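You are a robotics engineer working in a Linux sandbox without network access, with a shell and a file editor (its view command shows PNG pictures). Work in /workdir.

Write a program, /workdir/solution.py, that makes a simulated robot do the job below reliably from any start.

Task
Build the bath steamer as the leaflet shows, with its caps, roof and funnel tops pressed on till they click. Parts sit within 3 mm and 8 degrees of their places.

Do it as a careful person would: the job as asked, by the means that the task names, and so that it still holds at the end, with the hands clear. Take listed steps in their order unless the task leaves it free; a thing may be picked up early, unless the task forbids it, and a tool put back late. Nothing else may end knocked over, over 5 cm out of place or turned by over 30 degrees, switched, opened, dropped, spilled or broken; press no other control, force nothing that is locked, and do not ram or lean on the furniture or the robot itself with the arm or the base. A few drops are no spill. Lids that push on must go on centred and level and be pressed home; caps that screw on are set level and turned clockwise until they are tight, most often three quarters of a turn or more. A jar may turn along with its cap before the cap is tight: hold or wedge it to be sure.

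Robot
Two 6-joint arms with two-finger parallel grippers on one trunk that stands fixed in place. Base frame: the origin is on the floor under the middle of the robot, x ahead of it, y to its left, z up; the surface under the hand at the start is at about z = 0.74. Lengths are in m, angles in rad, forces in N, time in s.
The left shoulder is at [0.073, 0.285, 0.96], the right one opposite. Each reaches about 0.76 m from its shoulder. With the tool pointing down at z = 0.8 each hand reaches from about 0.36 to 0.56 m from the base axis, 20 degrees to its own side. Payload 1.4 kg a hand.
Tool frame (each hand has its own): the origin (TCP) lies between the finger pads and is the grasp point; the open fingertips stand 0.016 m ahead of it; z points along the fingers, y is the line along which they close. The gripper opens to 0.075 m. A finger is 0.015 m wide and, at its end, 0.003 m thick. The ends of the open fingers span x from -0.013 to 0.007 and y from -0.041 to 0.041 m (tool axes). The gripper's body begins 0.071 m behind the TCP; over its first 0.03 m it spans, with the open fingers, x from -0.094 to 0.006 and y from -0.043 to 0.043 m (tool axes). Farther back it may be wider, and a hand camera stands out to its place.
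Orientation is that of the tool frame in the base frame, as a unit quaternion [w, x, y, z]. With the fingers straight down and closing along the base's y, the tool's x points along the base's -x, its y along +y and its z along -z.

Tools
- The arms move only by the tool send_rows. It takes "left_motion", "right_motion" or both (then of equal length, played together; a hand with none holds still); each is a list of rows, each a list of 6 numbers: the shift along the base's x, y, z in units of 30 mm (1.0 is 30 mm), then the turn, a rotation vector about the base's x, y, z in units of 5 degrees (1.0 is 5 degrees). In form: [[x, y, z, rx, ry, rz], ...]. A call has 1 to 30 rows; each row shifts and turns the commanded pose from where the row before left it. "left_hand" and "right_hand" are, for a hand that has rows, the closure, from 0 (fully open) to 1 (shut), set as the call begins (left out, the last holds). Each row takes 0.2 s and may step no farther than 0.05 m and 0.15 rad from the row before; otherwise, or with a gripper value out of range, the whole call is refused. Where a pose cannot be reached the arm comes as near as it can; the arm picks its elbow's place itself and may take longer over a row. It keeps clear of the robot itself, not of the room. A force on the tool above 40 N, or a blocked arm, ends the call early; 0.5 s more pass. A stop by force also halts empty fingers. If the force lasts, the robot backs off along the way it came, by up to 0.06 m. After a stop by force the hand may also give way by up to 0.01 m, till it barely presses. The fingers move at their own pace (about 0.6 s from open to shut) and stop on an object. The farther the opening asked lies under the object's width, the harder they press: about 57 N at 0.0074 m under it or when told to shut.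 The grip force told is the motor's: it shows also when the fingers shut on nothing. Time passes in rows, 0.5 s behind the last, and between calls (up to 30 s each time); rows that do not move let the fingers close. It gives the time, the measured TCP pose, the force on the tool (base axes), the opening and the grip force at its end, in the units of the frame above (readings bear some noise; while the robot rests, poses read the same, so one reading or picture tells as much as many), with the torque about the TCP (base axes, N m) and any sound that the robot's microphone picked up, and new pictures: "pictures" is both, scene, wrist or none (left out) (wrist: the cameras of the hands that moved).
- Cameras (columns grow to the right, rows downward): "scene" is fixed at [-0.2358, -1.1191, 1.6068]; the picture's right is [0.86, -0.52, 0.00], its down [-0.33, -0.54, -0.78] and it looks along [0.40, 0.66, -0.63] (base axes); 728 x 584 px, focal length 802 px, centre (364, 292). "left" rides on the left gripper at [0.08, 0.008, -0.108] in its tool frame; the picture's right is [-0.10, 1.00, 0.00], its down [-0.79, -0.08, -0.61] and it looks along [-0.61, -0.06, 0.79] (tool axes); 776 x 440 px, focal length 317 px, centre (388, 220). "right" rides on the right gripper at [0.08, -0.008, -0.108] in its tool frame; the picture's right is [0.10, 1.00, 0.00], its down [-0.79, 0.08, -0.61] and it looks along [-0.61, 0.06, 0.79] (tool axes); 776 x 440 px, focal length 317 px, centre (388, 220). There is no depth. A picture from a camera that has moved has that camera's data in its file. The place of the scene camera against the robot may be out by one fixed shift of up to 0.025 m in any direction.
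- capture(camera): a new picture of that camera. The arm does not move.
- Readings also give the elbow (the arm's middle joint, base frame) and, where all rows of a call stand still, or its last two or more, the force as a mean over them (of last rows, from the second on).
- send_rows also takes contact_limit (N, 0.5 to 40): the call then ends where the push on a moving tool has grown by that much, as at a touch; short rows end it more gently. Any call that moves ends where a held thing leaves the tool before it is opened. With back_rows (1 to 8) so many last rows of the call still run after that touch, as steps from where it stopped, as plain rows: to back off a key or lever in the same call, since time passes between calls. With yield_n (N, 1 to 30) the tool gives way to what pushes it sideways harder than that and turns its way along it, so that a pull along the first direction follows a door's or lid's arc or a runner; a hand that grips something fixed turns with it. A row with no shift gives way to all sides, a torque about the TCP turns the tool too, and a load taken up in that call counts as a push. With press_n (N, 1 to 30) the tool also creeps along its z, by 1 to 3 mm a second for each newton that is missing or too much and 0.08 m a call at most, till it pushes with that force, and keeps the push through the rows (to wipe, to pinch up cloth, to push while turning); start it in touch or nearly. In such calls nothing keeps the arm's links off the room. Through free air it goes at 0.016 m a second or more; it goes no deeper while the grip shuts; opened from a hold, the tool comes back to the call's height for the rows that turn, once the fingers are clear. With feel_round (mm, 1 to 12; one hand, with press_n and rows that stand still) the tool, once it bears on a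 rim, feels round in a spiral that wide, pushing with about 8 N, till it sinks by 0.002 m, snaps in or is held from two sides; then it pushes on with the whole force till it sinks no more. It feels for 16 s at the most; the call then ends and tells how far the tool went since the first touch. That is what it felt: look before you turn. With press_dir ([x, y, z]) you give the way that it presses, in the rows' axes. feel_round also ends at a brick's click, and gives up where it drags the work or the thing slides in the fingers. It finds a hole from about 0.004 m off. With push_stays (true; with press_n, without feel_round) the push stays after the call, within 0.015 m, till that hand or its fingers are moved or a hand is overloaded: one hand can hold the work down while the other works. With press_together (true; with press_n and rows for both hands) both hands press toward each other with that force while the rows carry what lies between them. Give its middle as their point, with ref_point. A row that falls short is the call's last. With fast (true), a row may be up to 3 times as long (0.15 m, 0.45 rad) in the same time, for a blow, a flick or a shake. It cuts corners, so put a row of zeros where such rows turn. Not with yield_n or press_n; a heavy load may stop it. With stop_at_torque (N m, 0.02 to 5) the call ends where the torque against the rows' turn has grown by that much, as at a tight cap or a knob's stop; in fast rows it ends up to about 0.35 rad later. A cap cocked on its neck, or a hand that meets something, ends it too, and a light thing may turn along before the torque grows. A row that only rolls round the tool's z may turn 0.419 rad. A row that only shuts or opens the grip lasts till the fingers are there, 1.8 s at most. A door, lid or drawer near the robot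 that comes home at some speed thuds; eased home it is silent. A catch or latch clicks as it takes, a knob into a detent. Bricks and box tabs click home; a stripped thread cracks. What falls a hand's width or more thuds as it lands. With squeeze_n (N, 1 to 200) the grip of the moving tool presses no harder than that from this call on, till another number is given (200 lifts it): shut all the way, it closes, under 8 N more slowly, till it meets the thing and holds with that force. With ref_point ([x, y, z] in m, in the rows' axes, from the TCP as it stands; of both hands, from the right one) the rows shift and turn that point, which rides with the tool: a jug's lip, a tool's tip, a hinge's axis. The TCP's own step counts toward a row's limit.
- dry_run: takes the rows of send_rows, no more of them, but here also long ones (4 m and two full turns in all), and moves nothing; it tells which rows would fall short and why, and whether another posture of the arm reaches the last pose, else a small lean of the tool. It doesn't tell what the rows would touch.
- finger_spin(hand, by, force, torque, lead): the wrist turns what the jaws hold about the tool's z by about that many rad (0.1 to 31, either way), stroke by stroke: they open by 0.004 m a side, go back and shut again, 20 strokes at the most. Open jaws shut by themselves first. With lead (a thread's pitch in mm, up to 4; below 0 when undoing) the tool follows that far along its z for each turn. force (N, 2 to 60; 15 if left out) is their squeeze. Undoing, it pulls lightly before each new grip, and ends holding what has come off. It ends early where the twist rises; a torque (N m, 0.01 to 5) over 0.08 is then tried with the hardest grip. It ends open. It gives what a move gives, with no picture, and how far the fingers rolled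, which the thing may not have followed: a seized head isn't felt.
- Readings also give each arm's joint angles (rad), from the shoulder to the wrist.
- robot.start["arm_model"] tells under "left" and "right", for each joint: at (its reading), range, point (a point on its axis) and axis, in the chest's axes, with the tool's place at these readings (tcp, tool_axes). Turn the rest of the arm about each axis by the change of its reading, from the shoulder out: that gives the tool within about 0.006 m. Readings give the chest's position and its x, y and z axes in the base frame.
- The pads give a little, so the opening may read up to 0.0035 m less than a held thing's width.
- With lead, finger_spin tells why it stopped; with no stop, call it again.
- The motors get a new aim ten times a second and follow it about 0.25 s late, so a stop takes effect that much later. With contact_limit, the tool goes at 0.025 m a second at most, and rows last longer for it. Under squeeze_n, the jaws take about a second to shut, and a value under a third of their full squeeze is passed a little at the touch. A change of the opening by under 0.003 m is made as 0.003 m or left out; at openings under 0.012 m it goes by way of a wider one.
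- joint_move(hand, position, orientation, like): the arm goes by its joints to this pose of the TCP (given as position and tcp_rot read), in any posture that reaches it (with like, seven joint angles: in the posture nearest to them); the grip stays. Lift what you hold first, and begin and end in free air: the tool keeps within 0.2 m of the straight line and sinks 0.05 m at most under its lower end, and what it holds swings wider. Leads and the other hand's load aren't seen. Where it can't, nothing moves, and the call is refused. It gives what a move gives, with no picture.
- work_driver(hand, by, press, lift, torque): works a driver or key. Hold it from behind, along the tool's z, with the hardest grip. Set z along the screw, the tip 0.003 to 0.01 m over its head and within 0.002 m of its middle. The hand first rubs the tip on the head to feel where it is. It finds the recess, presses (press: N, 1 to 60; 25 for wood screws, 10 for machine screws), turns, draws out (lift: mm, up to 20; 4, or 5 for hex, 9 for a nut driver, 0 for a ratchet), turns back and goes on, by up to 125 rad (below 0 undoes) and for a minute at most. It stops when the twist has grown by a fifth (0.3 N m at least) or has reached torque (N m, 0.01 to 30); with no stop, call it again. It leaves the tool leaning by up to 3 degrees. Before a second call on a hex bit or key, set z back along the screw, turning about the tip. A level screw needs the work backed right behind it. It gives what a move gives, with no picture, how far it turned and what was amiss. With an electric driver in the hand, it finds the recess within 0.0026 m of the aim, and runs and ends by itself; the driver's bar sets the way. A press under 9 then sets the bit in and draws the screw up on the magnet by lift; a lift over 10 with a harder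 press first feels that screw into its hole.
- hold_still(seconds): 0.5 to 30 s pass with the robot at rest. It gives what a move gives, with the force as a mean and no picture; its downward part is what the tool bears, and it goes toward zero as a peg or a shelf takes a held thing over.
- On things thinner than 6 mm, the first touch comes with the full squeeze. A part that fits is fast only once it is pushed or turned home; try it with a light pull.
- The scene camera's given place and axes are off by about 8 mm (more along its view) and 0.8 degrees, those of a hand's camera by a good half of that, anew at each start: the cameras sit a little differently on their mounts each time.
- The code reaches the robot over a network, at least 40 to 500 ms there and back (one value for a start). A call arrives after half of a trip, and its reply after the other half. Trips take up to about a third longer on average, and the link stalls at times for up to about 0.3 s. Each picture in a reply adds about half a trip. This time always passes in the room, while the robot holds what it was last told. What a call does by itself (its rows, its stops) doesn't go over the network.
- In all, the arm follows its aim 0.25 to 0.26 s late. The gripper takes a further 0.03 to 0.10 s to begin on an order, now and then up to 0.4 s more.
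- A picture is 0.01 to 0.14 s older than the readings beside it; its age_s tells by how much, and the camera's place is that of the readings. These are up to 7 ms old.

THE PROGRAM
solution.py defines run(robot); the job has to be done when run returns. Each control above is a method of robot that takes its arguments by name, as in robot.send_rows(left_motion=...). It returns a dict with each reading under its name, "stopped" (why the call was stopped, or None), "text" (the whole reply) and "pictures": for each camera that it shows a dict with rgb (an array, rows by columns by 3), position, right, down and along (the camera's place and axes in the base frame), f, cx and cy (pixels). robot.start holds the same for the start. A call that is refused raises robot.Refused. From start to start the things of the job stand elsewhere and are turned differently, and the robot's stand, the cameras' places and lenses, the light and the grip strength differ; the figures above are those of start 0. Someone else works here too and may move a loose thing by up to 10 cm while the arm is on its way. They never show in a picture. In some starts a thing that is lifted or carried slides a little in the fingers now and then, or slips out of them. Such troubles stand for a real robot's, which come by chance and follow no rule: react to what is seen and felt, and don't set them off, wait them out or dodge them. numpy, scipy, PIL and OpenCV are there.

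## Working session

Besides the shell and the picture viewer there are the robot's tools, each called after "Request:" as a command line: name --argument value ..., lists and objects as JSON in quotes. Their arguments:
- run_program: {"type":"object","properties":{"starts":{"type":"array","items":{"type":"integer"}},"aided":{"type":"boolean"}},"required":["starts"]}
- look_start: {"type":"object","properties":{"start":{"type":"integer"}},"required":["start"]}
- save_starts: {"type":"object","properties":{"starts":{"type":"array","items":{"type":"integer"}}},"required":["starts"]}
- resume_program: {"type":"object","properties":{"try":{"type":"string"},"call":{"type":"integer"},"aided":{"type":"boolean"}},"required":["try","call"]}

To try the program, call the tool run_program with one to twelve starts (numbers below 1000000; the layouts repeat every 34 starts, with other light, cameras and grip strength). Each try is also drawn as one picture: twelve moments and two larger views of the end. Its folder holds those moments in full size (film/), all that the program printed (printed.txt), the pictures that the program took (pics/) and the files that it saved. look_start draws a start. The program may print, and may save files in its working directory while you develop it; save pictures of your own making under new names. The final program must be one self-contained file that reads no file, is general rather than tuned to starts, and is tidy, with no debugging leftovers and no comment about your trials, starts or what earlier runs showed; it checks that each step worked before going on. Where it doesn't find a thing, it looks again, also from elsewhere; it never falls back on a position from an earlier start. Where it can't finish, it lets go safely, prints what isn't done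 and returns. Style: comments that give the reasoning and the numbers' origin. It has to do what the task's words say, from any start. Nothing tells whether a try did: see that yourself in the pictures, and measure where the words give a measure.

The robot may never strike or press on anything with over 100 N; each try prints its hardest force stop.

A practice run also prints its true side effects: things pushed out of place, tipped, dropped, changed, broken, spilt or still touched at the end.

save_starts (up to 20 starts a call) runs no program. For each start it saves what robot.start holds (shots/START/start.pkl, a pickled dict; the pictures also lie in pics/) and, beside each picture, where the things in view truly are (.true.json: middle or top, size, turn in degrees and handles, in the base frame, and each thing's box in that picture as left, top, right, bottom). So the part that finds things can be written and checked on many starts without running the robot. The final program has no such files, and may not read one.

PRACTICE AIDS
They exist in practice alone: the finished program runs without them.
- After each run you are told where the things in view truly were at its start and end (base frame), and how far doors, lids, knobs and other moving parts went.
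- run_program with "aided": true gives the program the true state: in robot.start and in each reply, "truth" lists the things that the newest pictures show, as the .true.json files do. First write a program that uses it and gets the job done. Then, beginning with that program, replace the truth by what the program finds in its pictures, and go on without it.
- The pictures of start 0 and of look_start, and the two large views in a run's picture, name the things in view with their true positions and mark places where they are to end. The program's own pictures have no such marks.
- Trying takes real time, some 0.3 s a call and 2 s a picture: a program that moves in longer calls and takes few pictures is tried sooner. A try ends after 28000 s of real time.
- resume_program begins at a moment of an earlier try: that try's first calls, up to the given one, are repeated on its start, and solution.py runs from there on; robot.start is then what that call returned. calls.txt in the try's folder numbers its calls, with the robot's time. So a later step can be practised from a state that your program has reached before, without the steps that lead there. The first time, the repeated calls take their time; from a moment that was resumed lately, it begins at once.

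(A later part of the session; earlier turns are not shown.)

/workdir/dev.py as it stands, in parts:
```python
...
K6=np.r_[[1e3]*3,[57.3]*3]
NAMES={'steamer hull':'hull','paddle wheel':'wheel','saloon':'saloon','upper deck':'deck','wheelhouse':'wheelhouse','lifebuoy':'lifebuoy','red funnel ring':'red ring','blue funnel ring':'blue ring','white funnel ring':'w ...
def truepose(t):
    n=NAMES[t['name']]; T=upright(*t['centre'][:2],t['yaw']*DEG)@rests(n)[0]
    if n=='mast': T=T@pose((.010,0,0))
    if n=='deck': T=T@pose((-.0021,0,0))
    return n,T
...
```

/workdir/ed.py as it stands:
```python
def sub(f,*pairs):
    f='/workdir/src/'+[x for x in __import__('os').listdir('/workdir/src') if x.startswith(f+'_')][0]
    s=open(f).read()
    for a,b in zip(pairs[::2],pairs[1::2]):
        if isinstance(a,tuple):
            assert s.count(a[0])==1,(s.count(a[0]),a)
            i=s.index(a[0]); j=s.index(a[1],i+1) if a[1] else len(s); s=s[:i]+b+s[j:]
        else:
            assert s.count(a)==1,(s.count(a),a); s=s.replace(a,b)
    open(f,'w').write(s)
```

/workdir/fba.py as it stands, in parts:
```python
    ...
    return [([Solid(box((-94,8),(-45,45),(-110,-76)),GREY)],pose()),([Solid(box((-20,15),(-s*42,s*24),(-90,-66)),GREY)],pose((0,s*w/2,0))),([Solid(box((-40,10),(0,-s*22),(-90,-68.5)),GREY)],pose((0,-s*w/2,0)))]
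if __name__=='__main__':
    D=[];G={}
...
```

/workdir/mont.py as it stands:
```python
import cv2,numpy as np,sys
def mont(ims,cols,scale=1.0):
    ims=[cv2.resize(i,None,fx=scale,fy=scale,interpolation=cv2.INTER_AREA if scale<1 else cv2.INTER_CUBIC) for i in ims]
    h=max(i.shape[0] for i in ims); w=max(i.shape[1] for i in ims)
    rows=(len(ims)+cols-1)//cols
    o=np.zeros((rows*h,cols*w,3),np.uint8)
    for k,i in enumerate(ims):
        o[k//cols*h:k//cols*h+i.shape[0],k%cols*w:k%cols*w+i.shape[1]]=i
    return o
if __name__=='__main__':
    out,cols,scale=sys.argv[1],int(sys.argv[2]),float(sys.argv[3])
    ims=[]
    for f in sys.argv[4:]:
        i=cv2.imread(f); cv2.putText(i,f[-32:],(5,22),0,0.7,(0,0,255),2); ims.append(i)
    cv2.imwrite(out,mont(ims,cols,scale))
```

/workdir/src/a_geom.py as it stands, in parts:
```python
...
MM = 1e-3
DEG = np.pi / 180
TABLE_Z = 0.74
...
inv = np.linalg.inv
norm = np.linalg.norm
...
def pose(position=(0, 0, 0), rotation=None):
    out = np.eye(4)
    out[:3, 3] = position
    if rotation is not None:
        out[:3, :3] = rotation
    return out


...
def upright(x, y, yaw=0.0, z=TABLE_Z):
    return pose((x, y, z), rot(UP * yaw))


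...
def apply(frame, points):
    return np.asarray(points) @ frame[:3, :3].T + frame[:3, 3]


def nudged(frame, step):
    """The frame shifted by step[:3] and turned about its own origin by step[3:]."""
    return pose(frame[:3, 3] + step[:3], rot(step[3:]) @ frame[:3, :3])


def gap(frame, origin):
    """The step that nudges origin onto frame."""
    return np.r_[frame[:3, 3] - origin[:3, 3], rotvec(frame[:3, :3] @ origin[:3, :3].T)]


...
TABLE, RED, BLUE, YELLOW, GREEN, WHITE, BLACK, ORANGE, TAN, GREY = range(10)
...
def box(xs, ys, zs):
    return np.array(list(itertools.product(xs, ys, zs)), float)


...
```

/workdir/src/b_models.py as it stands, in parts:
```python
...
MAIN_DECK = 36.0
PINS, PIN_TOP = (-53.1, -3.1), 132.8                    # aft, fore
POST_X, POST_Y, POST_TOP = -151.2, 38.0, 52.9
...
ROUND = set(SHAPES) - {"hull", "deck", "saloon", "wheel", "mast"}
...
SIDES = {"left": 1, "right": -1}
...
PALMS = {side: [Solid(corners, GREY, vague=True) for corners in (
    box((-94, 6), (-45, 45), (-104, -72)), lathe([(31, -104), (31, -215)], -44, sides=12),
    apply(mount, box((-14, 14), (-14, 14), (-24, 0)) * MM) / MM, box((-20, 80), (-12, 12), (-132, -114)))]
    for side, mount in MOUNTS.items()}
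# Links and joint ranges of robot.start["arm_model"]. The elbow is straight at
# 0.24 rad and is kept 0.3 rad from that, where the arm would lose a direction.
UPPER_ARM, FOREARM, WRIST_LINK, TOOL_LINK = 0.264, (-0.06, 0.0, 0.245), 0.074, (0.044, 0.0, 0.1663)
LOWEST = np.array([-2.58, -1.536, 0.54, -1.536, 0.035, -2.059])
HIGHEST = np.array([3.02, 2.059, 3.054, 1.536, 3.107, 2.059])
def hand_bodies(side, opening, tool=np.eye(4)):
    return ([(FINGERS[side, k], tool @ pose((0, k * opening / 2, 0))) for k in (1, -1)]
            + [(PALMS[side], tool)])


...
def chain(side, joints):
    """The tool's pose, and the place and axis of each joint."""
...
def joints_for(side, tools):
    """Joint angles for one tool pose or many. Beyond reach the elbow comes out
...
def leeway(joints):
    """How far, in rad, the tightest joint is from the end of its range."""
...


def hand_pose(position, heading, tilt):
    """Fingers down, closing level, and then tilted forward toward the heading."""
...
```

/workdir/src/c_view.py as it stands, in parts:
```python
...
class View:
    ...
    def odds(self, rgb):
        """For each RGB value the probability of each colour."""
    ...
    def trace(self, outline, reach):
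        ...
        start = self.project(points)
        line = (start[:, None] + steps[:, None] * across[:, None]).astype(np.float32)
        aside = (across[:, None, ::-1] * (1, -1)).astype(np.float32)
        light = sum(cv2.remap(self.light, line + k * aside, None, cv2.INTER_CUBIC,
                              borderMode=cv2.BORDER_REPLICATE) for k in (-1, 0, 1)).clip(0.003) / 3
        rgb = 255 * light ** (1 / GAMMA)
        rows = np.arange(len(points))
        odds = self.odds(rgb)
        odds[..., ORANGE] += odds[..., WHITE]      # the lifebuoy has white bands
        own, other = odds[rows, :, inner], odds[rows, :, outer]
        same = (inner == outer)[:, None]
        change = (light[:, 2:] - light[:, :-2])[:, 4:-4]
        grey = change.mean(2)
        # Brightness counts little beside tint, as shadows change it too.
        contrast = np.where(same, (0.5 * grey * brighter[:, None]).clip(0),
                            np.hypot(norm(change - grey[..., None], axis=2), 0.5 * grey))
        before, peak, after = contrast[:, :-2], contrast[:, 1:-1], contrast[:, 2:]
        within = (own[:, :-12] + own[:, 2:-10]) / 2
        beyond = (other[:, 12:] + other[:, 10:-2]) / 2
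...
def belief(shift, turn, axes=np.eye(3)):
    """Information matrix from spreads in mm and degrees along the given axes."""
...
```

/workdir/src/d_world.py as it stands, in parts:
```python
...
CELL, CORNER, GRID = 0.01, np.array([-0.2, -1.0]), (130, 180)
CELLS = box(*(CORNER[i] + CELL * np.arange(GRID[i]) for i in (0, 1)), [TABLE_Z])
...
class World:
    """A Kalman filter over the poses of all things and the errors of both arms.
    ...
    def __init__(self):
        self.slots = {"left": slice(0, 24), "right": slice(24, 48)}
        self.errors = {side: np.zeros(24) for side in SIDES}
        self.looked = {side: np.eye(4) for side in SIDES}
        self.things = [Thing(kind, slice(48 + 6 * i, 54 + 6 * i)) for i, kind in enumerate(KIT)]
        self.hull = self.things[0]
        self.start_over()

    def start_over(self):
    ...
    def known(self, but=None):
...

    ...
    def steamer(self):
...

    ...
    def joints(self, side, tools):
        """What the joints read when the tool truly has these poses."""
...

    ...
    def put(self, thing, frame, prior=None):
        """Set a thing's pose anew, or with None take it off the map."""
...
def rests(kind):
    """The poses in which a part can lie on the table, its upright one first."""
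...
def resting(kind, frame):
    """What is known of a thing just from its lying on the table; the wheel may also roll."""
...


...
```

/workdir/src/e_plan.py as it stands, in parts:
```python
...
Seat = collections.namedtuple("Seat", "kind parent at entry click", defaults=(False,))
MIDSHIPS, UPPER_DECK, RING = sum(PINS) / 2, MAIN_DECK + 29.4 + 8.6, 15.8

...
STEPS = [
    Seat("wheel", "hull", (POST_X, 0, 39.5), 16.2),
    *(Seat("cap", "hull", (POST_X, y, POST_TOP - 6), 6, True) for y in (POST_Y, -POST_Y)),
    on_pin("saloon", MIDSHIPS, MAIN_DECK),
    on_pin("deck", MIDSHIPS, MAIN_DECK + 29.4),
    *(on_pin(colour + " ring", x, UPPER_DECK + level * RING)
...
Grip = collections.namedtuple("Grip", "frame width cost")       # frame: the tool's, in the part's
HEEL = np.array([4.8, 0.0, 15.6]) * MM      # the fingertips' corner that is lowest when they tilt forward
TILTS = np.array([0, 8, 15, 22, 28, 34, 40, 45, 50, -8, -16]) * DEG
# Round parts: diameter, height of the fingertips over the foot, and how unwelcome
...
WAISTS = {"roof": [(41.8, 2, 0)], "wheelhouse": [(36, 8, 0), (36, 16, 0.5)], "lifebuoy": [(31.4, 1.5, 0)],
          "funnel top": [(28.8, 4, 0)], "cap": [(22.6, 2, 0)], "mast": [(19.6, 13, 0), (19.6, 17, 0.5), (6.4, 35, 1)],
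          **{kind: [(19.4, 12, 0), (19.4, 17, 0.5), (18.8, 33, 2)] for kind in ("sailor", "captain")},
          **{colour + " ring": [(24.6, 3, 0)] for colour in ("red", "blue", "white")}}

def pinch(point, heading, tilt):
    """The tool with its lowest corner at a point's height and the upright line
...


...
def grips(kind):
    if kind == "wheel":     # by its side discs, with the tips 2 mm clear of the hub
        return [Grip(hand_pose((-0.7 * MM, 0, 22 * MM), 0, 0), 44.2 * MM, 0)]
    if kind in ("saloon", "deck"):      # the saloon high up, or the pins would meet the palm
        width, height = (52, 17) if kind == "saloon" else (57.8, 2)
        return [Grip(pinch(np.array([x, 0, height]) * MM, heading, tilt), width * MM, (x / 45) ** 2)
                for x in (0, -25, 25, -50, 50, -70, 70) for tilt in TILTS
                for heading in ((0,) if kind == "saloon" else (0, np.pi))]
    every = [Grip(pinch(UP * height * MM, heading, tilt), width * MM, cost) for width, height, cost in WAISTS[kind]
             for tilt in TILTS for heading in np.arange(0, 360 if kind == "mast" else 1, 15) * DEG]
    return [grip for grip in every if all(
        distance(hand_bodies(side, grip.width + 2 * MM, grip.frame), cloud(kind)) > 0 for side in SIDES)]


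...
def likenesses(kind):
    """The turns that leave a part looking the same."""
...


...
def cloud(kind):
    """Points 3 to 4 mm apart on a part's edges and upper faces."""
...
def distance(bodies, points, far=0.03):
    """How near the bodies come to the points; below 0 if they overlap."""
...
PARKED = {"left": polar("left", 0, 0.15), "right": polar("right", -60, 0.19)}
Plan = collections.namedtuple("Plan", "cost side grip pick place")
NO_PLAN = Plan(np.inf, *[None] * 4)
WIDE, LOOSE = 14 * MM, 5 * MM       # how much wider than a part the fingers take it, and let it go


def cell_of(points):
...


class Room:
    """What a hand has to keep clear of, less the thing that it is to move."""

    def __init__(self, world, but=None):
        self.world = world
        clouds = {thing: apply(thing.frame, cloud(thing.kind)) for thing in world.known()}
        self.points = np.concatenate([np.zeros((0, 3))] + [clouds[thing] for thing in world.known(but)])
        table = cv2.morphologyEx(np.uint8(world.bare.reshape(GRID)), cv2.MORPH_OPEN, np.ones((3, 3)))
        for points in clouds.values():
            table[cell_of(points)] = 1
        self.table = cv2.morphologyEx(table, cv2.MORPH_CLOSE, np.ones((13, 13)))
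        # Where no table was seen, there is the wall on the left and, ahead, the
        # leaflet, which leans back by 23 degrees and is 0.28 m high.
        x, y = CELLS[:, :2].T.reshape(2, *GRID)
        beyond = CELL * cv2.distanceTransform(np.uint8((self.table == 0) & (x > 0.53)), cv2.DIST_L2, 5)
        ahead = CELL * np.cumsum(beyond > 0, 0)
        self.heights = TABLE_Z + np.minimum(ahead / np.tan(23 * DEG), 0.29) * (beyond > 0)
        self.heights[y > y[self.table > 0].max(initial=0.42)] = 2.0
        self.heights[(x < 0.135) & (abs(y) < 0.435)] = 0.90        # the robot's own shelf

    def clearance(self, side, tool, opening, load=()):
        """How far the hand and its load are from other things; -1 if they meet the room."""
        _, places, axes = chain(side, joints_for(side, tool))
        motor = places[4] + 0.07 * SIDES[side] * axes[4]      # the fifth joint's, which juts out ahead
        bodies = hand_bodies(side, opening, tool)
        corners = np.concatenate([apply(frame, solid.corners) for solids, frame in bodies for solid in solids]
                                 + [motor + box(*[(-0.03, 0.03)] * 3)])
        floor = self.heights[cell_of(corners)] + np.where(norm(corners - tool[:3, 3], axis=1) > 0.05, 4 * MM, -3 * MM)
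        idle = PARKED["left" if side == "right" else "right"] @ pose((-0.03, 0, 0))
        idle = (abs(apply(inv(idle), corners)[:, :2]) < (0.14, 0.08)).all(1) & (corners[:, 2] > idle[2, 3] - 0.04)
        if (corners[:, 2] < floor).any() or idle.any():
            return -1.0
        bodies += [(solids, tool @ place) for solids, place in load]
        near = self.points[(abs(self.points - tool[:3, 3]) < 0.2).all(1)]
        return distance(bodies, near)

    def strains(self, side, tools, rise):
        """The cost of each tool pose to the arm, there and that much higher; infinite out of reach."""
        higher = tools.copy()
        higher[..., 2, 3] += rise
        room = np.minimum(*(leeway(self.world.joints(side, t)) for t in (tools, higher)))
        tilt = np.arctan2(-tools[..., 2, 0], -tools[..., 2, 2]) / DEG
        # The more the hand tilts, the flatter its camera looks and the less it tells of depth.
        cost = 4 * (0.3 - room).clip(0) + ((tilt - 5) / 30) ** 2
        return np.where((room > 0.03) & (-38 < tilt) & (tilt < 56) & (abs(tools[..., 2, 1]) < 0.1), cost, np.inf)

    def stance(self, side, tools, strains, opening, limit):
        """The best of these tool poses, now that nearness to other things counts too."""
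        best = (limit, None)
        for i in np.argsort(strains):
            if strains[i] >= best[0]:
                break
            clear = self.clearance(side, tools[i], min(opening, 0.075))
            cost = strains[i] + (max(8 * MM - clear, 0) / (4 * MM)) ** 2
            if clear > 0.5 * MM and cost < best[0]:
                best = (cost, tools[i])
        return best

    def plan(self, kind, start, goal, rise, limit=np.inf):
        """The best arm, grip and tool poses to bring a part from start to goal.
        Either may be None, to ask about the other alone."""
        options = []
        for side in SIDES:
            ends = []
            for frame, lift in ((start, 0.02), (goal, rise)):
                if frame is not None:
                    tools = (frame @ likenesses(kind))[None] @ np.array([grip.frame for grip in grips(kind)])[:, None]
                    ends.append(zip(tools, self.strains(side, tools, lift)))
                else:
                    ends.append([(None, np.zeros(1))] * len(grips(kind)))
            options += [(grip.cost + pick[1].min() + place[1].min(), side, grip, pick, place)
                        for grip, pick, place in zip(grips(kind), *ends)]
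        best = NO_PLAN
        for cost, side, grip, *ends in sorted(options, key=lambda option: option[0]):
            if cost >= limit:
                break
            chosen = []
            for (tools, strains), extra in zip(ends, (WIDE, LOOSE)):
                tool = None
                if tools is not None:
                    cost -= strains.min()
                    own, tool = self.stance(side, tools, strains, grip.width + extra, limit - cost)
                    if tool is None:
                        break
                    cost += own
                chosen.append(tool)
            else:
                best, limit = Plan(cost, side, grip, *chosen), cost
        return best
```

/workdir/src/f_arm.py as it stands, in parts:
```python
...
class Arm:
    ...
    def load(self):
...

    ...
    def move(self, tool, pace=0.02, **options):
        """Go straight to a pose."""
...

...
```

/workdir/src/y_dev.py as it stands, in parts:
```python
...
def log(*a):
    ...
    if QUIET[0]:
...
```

```bash
cd /workdir && python3 - <<'E'
from dev import *
import re
np.set_printoptions(precision=3)
L=pickle.load(open('runs/012_start1/log.pkl','rb'))
print(L[0][2]['text'][:500],list(L[0][2]))
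for tag,P,r,t in L:
    m=re.search(r'rows? (\d+)',r['text'])
    if not m: print(tag,r['text'][:80]); continue
    T=P[int(m.group(1))-1]; q=joints_for('right',T)
    why=re.search(r'row \d+: ([^;]*);',r['text'])
    print(tag,'%.1fs'%t,T[0,3].round(3),why and why.group(1)[-20:],q.round(2),'cam',apply(T,(.0865,-.008,-.116))[[0,2]],'minx',[round(float(apply(T,s.corners)[apply(T,s.corners)[:,2]<.91,0].min(initial=9)),3) for s in PALMS['right']])
E
```

```text
right hand would fall short: row 16, 17, 18, 19, 20, 21, 22, 23, 24, 25, 26, 27, 28, 29 (row 16: the arm would meet the robot's body; short by 0.013 m and 0.0 rad; no clear posture reaches the last pose from here) ['stopped', 'text', 'right hand would fall short', 'pictures']
(-0.21, 0.757, 35, 10) 0.6s 0.25 eet the robot's body [ 0.45  0.23  2.6   0.13  1.54 -0.16] cam [0.168 0.856] minx [0.205, 0.239, 0.145, 0.16]
(-0.21, 0.757, 0, 0) 0.4s 0.19 eet the robot's body [0.48 0.21 2.67 0.26 1.57 0.48] cam [0.103 0.873] minx [0.184, 0.202, 0.083, 0.11]
(-0.21, 0.757, 90, 0) 0.5s 0.22 eet the robot's body [ 0.7   0.24  2.62  0.28  1.57 -0.87] cam [0.228 0.873] minx [0.175, 0.188, 0.213, 0.208]
(-0.1, 0.757, 90, 20) 0.4s 0.22 eet the robot's body [ 0.86  0.28  2.55  0.05  1.34 -0.68] cam [0.228 0.836] minx [0.175, 0.188, 0.213, 0.208]
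(-0.21, 0.757, 0, 30) 0.6s 0.31 eet the robot's body [ 0.41  0.24  2.71 -0.29  1.77  0.36] cam [0.177 0.814] minx [0.253, 0.269, 0.158, 0.175]
(-0.21, 0.8, 0, 30) 0.5s 0.31 eet the robot's body [ 0.41  0.02  2.66 -0.02  1.77  0.36] cam [0.177 0.857] minx [0.253, 0.269, 0.158, 0.175]
(-0.05, 0.757, 0, 0) 0.3s 0.16 eet the robot's body [1.05 0.45 2.28 0.41 1.57 1.05] cam [0.073 0.873] minx [0.154, 0.172, 0.053, 0.08]
(-0.55, 0.757, -50, 0) every row is in reach
(-0.55, 0.757, -90, 20) 0.3s 0.18 eet the robot's body [-1.1   0.32  2.49  0.02  1.73  0.45] cam [0.172 0.836] minx [0.135, 0.148, 0.156, 0.168]
(-0.21, 0.757, 0, 50) 0.4s 0.29 eet the robot's body [ 0.6   0.41  3.04 -1.09  2.02  0.42] cam [0.146 0.765] minx [0.206, 0.133, 0.131, 0.137]
(-0.21, 0.757, 0, -30) 0.3s 0.14 eet the robot's body [0.42 0.58 2.44 0.61 1.37 0.37] cam [0.123 0.901] minx [0.171, 0.203, 0.11, 0.128]
(0.1, 0.757, 70, 10) 0.5s 0.22 eet the robot's body [ 1.19  0.85  1.52  0.6   1.57 -0.03] cam [0.191 0.856] minx [0.17, 0.197, 0.174, 0.174]
0 0.3s 0.556 se from this posture [0.   1.5  0.24 1.4  1.57 0.  ] cam [0.47  0.873] minx [0.55, 0.568, 0.449, 0.476]
30 0.3s 0.684 the arm is stretched [0.   1.52 0.24 0.86 1.57 0.  ] cam [0.551 0.814] minx [0.627, 0.643, 0.532, 0.549]
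55 1.0s 0.772 the arm is stretched [0.   1.63 0.24 0.31 1.57 0.  ] cam [0.627 0.753] minx [0.683, 0.603, 0.613, 0.618]
```

```bash
cd /workdir && python3 - <<'E'
from ed import sub
sub('c','''the lifebuoy has white bands
''','''the lifebuoy has white bands
        odds[..., WHITE] += 0.7 * odds[..., GREY]  # and white looks grey in deep shade
''')
sub('e','''sum(PINS) / 2, MAIN_DECK + 29.4 + 8.6, 15.8''','''sum(PINS) / 2, MAIN_DECK + 30 + 9, 16''',
'MAIN_DECK + 29.4)','MAIN_DECK + 30)','(POST_X, 0, 39.5), 16.2','(POST_X, 0, 40), 15.7',
'''TILTS = np.array([0, 8, 15, 22, 28, 34, 40, 45, 50, -8, -16]) * DEG''','''TILTS = np.array([0, 8, 15, 22, 28, 34, 40, 45, 50, 54, 58, 63, -8, -16, -26, -36, -42]) * DEG''',
'''"funnel top": [(28.8, 4, 0)], "cap": [(22.6, 2, 0)],''','''"funnel top": [(28.8, 6, 0)], "cap": [(22.6, 2, 0), (22.6, 4.5, 1)],
         ''','''[(24.6, 3, 0)] for''','''[(24.6, 3, 0), (24.6, 8, 1)] for''',
('    if kind == "wheel":     # by','    if kind in ("saloon", "deck")'),'''    if kind == "wheel":     # by its side discs with the tips 2 mm clear of the hub, or else across the paddles
        return [Grip(hand_pose((-0.7 * MM, 0, 22 * MM), 0, 0), 44.2 * MM, 0)] + [
            Grip(pinch((0, -8 * MM * np.sin(tilt), -14 * MM), np.pi / 2, tilt), 51.6 * MM, 1.5) for tilt in TILTS]
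''',
('class Room:',None),'''class Room:
    """What a hand has to keep clear of. Things in 'gone' are left out, and the
    steamer is taken as moved by 'towed'."""

    def __init__(self, world, gone=(), towed=np.eye(4)):
        self.world, steamer = world, world.steamer()
        clouds = {thing: apply(thing.frame, cloud(thing.kind)) for thing in world.known()}
        self.points = np.concatenate([np.zeros((0, 3))] + [apply(towed, points) if thing in steamer else points
                                                           for thing, points in clouds.items() if thing not in gone])
        table = cv2.morphologyEx(np.uint8(world.bare.reshape(GRID)), cv2.MORPH_OPEN, np.ones((3, 3)))
        for points in clouds.values():
            table[cell_of(points)] = 1
        table = cv2.morphologyEx(table, cv2.MORPH_CLOSE, np.ones((13, 13)))
        # Where no table was seen, there is the wall on the left and, ahead, the
        # leaflet, which leans back by 23 degrees and is 0.28 m high.
        x, y = CELLS[:, :2].T.reshape(2, *GRID)
        beyond = (table == 0) & (x > 0.53)
        self.heights = TABLE_Z + np.minimum(CELL * np.cumsum(beyond, 0) / np.tan(23 * DEG), 0.29) * beyond
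        self.heights[y > y[table > 0].max(initial=0.42)] = 2.0
        table[cell_of(self.points)] = 0
        self.free = CELL * cv2.distanceTransform(table, cv2.DIST_L2, 5)     # to the nearest thing or edge

    def clearance(self, side, tool, opening, load=()):
        """How far the hand and its load are from other things; -1 if they meet the room or the robot."""
        read, places, axes = chain(side, self.world.joints(side, tool))
        # The fifth joint's motor juts out ahead of the wrist.
        motor = apply(tool @ inv(read), places[4] + 0.07 * SIDES[side] * axes[4]) + box(*[(-0.03, 0.03)] * 3)
        bodies = hand_bodies(side, min(opening, 0.075), tool)
        corners = np.concatenate([apply(frame, s.corners) for solids, frame in bodies for s in solids] + [motor])
        floor = self.heights[cell_of(corners)] + np.where(norm(corners - tool[:3, 3], axis=1) > 0.05, 2 * MM, -3 * MM)
        # The robot keeps the hands out of a box round its shelf, going by its readings.
        x, y, z = apply(read @ inv(tool), corners).T
        idle = PARKED["left" if side == "right" else "right"] @ pose((-0.03, 0, 0))
        by_idle = (abs(apply(inv(idle), corners)[:, :2]) < (0.14, 0.08)).all(1) & (z > idle[2, 3] - 0.04)
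        if ((corners[:, 2] < floor) | by_idle | ((x < 0.168) & (abs(y) < 0.47) & (z < 0.862))).any():
            return -1.0
        bodies += [(solids, tool @ place) for solids, place in load]
        return distance(bodies, self.points[(abs(self.points - tool[:3, 3]) < 0.2).all(1)])

    def strains(self, side, tools, rise):
        """The cost of each tool pose to the arm, there and that much higher; infinite out of reach."""
        higher = tools.copy()
        higher[..., 2, 3] += rise
        room = np.minimum(*(leeway(self.world.joints(side, t)) for t in (tools, higher)))
        tilt = np.arctan2(-tools[..., 2, 0], -tools[..., 2, 2]) / DEG
        # The more the hand tilts, the flatter its camera looks and the less it tells of depth.
        cost = 4 * (0.35 - room).clip(0) + ((tilt - 5) / 30) ** 2
        return np.where((room > 0.03) & (abs(tools[..., 2, 1]) < 0.12) & (abs(tilt) < 66), cost, np.inf)

    def spare(self, kind, frame):
        """How much bare table there would be round a part."""
        return self.free[cell_of(apply(frame, cloud(kind)[::1 + len(cloud(kind)) // 300]))].min()

    def spots(self, kind, rest):
        """Poses in which a part can be set down with room round it."""
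        level = kind in ROUND and abs(rest[2, 2]) > 0.9
        places = box(np.arange(0.26, 0.62, 0.05), np.arange(-0.65, 0.36, 0.05), [0])[:, :2]
        places = sorted(places, key=lambda p: -min(self.free[cell_of(p)], 0.1) + 0.05 * abs(p[0] - 0.4))
        frames = [upright(*place, yaw) @ rest for place in places
                  for yaw in np.arange(0, 1 if level else 180 if kind in ("saloon", "wheel") else 360, 30) * DEG]
        return [frame for frame in frames if self.spare(kind, frame) > 0.025]


class Stances:
    """The tool poses that hold a part in one pose, by arm, grip and likeness.
    Nearness to other things is slow to find, so it is added to a pose's cost
    only when that pose is the cheapest so far."""

    def __init__(self, room, kind, frame, holds, extra=WIDE, rise=0.0):
        self.room, self.holds, self.extra, self.frame = room, holds, extra, frame
        self.tools = (frame @ likenesses(kind))[None] @ np.array([grip.frame for grip in holds])[:, None]
        self.costs = np.array([room.strains(side, self.tools, max(rise, HOVER)) for side in SIDES])
        self.costs += np.array([grip.cost for grip in holds])[:, None] / 2
        for side, tool in room.world.failed:
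            again = (norm(self.tools[..., :3, 3] - tool[:3, 3], axis=-1) < 0.03) & (
                norm(self.tools[..., :3, :3] - tool[:3, :3], axis=(-2, -1)) < 0.4)
            self.costs[list(SIDES).index(side)] += 3 * again
        self.least, self.checked = self.costs.min(2), set()

    def best(self, key):
        return self.tools[key[1], self.costs[key].argmin()]

    def sure(self, key):
        """Whether the cheapest pose for this arm and grip has its full cost; if not, it gets it."""
        index = (*key, self.costs[key].argmin())
        if index in self.checked:
            return True
        self.checked.add(index)
        clear = self.room.clearance(list(SIDES)[key[0]], self.best(key), self.holds[key[1]].width + self.extra)
        self.costs[index] += (max(8 * MM - clear, 0) / (4 * MM)) ** 2 if clear > 0.5 * MM else np.inf
        self.least[key] = self.costs[key].min()
        return False


def cheapest(first, middles, last=None):
    """The best way to carry a part from first to one of the middles, counting
    the way on from there to last. Without first, it only takes hold of the middle."""
    if not middles:
        return NO_PLAN
    least = np.array([middle.least for middle in middles])
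    while True:
        legs = [least + end.least for end in (first, last) if end] or [least]
        totals = sum(leg.min((1, 2)) for leg in legs)
        n = totals.argmin()
        if totals[n] == np.inf:
            return NO_PLAN
        keys = [np.unravel_index(leg[n].argmin(), leg.shape[1:]) for leg in legs]
        if (all(end.sure(key) for end, key in zip((first, last), keys) if end)
                and all(middles[n].sure(key) for key in keys)):
            side, grip = keys[0]
            return Plan(totals[n], list(SIDES)[side], middles[n].holds[grip],
                        (first or middles[n]).best(keys[0]), middles[n].best(keys[0]))
        least[n] = middles[n].least


def seat_pose(world, seat):
    return next(thing for thing in world.things if thing.kind == seat.parent).frame @ pose(np.array(seat.at) * MM)


def seat_stances(room, seat, holds=None, towed=np.eye(4)):
    return Stances(room, seat.kind, towed @ seat_pose(room.world, seat), holds or grips(seat.kind),
                   LOOSE, (seat.entry + 12) * MM)


def carrying(world, thing, seat):
    """The best next move with a loose part, and whether that puts it in its seat.
    Otherwise it is set down where either arm gets a better hold of it, or stood up."""
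    room, kind, holds = Room(world, [thing]), thing.kind, grips(thing.kind)
    first, last = Stances(room, kind, thing.frame, holds), seat_stances(room, seat)
    direct = cheapest(first, [last])
    if direct.cost < 3.5:
        return direct, True
    for rest in rests(kind):
        stops = [Stances(room, kind, frame, holds) for frame in room.spots(kind, rest)]
        relay = cheapest(first, stops, last)
        if relay.cost < np.inf or direct.cost < np.inf or thing.frame[2, 2] > 0.9 or not stops:
            break
        if rest[2, 2] > 0.9:       # a part on its head is first laid on its side
            last = min(stops, key=lambda stop: -room.spare(kind, stop.frame))
    return (direct, True) if direct.cost < relay.cost + 1.5 else (relay._replace(cost=relay.cost + 1.5), False)


def handles(world, thing):
    """Holds for sliding a thing over the table. The steamer is gripped by an empty
    socket or by its wheel; on a loose part the fingertips just press, 40 mm apart."""
    tilts, headings = TILTS[:11], np.arange(0, 360, 15) * DEG
    if thing is world.hull:
        taken = [other.seat.at[:2] for other in world.steamer() if other.seat]
        holds = [Grip(pinch(np.array([*socket, MAIN_DECK + 2]) * MM, heading, tilt), 27.4 * MM, 1)
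                 for socket in SOCKETS if socket not in taken for heading in headings for tilt in tilts]
        if STEPS[0].at[:2] in taken:
            wheel = grips("wheel")[0]
            holds += [wheel._replace(frame=pose(np.array(STEPS[0].at) * MM) @ turn @ wheel.frame)
                      for turn in likenesses("wheel")]
        return holds
    top = {"saloon": 29.4, "deck": 8.6}.get(thing.kind, cloud(thing.kind)[:, 2].max() / MM) + 4
    along = {"saloon": (0, -50, 50), "deck": (0, -25, 25)}.get(thing.kind, (0,))
    return [Grip(pinch(np.array([x, 0, top]) * MM, heading, tilt), (40 * MM if len(along) > 1 else 16 * MM) - WIDE, 0)
            for x in along for heading in headings for tilt in tilts]


def sliding(world, thing, afterwards):
    """The best way to slide a thing over free table. afterwards(move) gives the
    Stances whose cost the slide is to bring down, and a cost to add."""
    group = world.steamer() if thing is world.hull else [thing]
    room, holds, start = Room(world, group), handles(world, thing), thing.frame
    first = Stances(Room(world), "hull", start, holds)
    moves = []
    for x, y, turn in box(np.arange(-0.15, 0.04, 0.03), np.arange(-0.09, 0.1, 0.03), np.arange(-45, 46, 15) * DEG):
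        step = np.array([x, y, 0, 0, 0, turn])
        if all(room.spare(thing.kind, nudged(start, step * share)) > 0 for share in np.linspace(1, 0.2, 8)):
            stances, more = afterwards(nudged(start, step) @ inv(start))
            more += 8 * np.hypot(x, y) + abs(turn)
            moves.append((stances.least.min() + more, more, stances, nudged(start, step)))
    best = NO_PLAN
    for bound, more, stances, end in sorted(moves, key=lambda move: move[0]):
        if bound >= best.cost:
            break
        plan = cheapest(first, [Stances(room, "hull", end, holds)])
        cost = 0.3 * plan.cost + more + (cheapest(None, [stances]).cost if plan.cost < np.inf else 0)
        if cost < best.cost:
            best = plan._replace(cost=cost)
    return best


def towing(world, seats):
    """How to slide the steamer so that the first of these seats, and if possible the rest, is easy to reach."""
    room, later = Room(world), [seats[i] for i in {len(seats) // 2, len(seats) - 1}]

    def afterwards(move):
        rest = sum(min(seat_stances(room, seat, towed=move).least.min(), 6) for seat in later)
        return seat_stances(Room(world, towed=move), seats[0], towed=move), 0.3 * rest

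    return sliding(world, world.hull, afterwards)


def fetching(world, thing):
    """How to drag a part that no grip reaches to where one does."""
    room = Room(world, [thing])
    return sliding(world, thing, lambda move: (Stances(room, thing.kind, move @ thing.frame, grips(thing.kind)), 0))


def clearing(world, stances_in):
    """A loose part that is in the hand's way, and how to set it aside.
    stances_in(gone) gives the blocked Stances in a room without those things."""
    place = stances_in([]).frame[:3, 3]
    near = [thing for thing in world.known() if thing not in world.steamer() and norm(thing.frame[:3, 3] - place) < 0.22]
    for thing in sorted(near, key=lambda thing: norm(thing.frame[:3, 3] - place)):
        if cheapest(None, [stances_in([thing])]).cost < np.inf:
            room, holds = Room(world, [thing]), grips(thing.kind)
            plan = cheapest(Stances(room, thing.kind, thing.frame, holds),
                            [Stances(room, thing.kind, frame, holds) for frame in room.spots(thing.kind, rests(thing.kind)[0])
                             if norm(frame[:3, 3] - place) > 0.25])
            if plan.cost < np.inf:
                return thing, plan
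    return None, NO_PLAN
''','''and let it go
''','''and let it go
HOVER = 45 * MM                     # how far the hand comes straight down and goes straight up
''')
sub('b','0.54, -1.536','0.42, -1.536','is kept 0.3 rad','is kept about 0.2 rad')
sub('d','''        self.hull = self.things[0]
''','''        self.hull = self.things[0]
        self.failed = []       # (side, tool pose) of tries that went wrong
''')
E
cat > t4.py <<'E'
from dev import *
def tiltof(T): return round(np.arctan2(-T[2,0],-T[2,2])/DEG)
def mk(s):
    W=World(); tr={}
    for f in glob.glob(f'shots/{s}/pics/*.true.json'):
        for t in json.load(open(f))['things']: tr[t['name'],tuple(t['centre'])]=t
    for t in tr.values():
        if t['name'] not in NAMES: continue
        n,T=truepose(t); th=next(x for x in W.things if x.kind==n and x.frame is None); W.put(th,T,resting(n,T))
    W.bare[:]=(CELLS[:,1]<max(.42,max(t.frame[1,3] for t in W.known())+.1))&(CELLS[:,0]>min(t.frame[0,3] for t in W.known())-.04)
    return W
if __name__=='__main__':
  for s in map(int,sys.argv[1:]):
    t0=time.time(); W=mk(s); out=[]
    f=lambda p:'%.1f%s%d/%d'%(p.cost,p.side[0],tiltof(p.pick),tiltof(p.place)) if p.cost<np.inf else 'X'
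    for i,seat in enumerate(STEPS):
        th=next(x for x in W.things if x.kind==seat.kind and not x.seat)
        for k in range(4):
            b=cheapest(None,[seat_stances(Room(W,[th]),seat)])
            if b.cost>5:
                p=towing(W,STEPS[i:]); out.append('TOW(%s %s) %s'%(seat.kind,f(b),f(p)))
                if p.cost<b.cost:
                    M=p.place@inv(p.pick); out[-1]+=str((gap(M@W.hull.frame,W.hull.frame)*K6)[[0,1,5]].round())
                    for t in W.steamer(): t.frame=M@t.frame
            if th.frame is None: break
            p,d=carrying(W,th,seat)
            if d:
                if p.cost>5: out.append(seat.kind+' '+f(p))
                break
            if p.cost<np.inf: out.append('relay %s %s'%(seat.kind,f(p))); th.frame=p.place@inv(p.grip.frame); continue
            o,p=clearing(W,lambda gone:Stances(Room(W,[th]+gone),th.kind,th.frame,grips(th.kind)))
            if o: out.append('CLEAR %s for %s %s'%(o,th,f(p))); o.frame=p.place@inv(p.grip.frame); continue
            p=fetching(W,th); out.append('FETCH %s %s'%(th,f(p)))
            if p.cost==np.inf: break
            M=p.place@inv(p.pick); out[-1]+=str((gap(M@th.frame,th.frame)*K6)[[0,1,5]].round()); th.frame=M@th.frame
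        W.put(th,seat_pose(W,seat),belief(1,1)); th.seat=seat
    print(s,'%.0fs'%(time.time()-t0),'; '.join(out),flush=True)
E
export OMP_NUM_THREADS=1 OPENBLAS_NUM_THREADS=1; (python3 t4.py $(seq 0 2 33) > v/e.txt 2>&1 & python3 t4.py $(seq 1 2 33) > v/o.txt 2>&1; wait); sort -n v/e.txt v/o.txt
```

```text
0 16s relay deck 2.0l8/8
1 14s 
2 13s relay cap 2.3l8/8
3 10s relay saloon 5.1l34/34
4 13s 
5 12s relay wheel 7.7l6/6; wheel 6.2r22/22; FETCH saloon 1.9l34/34[-120.    0.    0.]; relay saloon 3.0l8/8
6 11s relay deck 3.0l0/0; lifebuoy 5.2l40/40
7 14s saloon 6.2l50/50; relay mast 4.0r34/34
8 10s relay saloon 6.6l-16/-16; relay deck 2.8l8/8; blue ring 5.6r50/50
9 15s relay saloon 2.5l8/8; relay deck 2.0l8/8
10 36s relay wheel 3.0l6/6; relay saloon 4.1l28/28; relay deck 3.2l8/8; relay mast 7.8r15/15; mast 6.1l54/54; relay sailor 5.5r8/8; TOW(captain X) X; CLEAR captain for captain 0.0r8/8; TOW(captain X) X; CLEAR captain for captain 0.0r8/8; TOW(captain X) X; CLEAR captain for captain 0.0r8/8; TOW(captain X) X; CLEAR captain for captain 0.0r8/8
11 15s saloon 7.1r50/50
12 13s 
13 14s 
14 13s relay deck 2.2l8/8
15 10s 
16 16s relay deck 2.0l8/8
17 12s 
18 12s 
19 10s saloon 8.7r54/54; relay deck 3.4l8/8; relay wheelhouse 1.9l8/8
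20 10s saloon 5.2l50/50
21 15s FETCH saloon 3.2l45/45[-150.   60.    0.]; relay saloon 4.2l-8/-8; FETCH deck 2.9l40/40[-60.  90.  15.]; relay deck 6.4l22/22; relay wheelhouse 1.6l8/8
22 13s relay lifebuoy 4.3r8/8
23 224s cap 5.4l40/40; FETCH saloon 1.8l28/28[-90.   0.  -0.]; saloon 5.1l45/45; relay deck 6.2l8/8; mast 6.7r54/54; relay lifebuoy 6.1r8/8; TOW(sailor 6.9r63/63) 3.3r34/34[-150.  -30.   -0.]; relay sailor 4.1r34/34
24 10s 
25 15s relay wheel 4.2l6/6; relay saloon 3.5l22/22; relay deck 2.0l8/8; relay captain 3.0r22/22
26 33s relay wheel 3.4l24/6; relay saloon 8.1l45/45; relay deck 2.6l8/8; white ring 6.7r54/54; relay mast 7.9r15/15; mast 6.2l54/54; sailor 5.3r45/45; TOW(captain X) X; CLEAR captain for captain 0.0r8/8; TOW(captain X) X; CLEAR captain for captain 0.0r8/8; TOW(captain X) X; CLEAR captain for captain 0.0r8/8; TOW(captain X) X; CLEAR captain for captain 0.0r8/8
27 14s relay saloon 3.0l15/15
28 11s 
29 10s wheel 6.7l34/34; relay saloon 8.7l40/40; wheelhouse 5.2r50/50; sailor 11.8r58/58
30 11s 
31 14s relay sailor 6.6r45/45
32 13s 
33 10s cap 9.4r40/40; relay saloon 7.0l22/22
```

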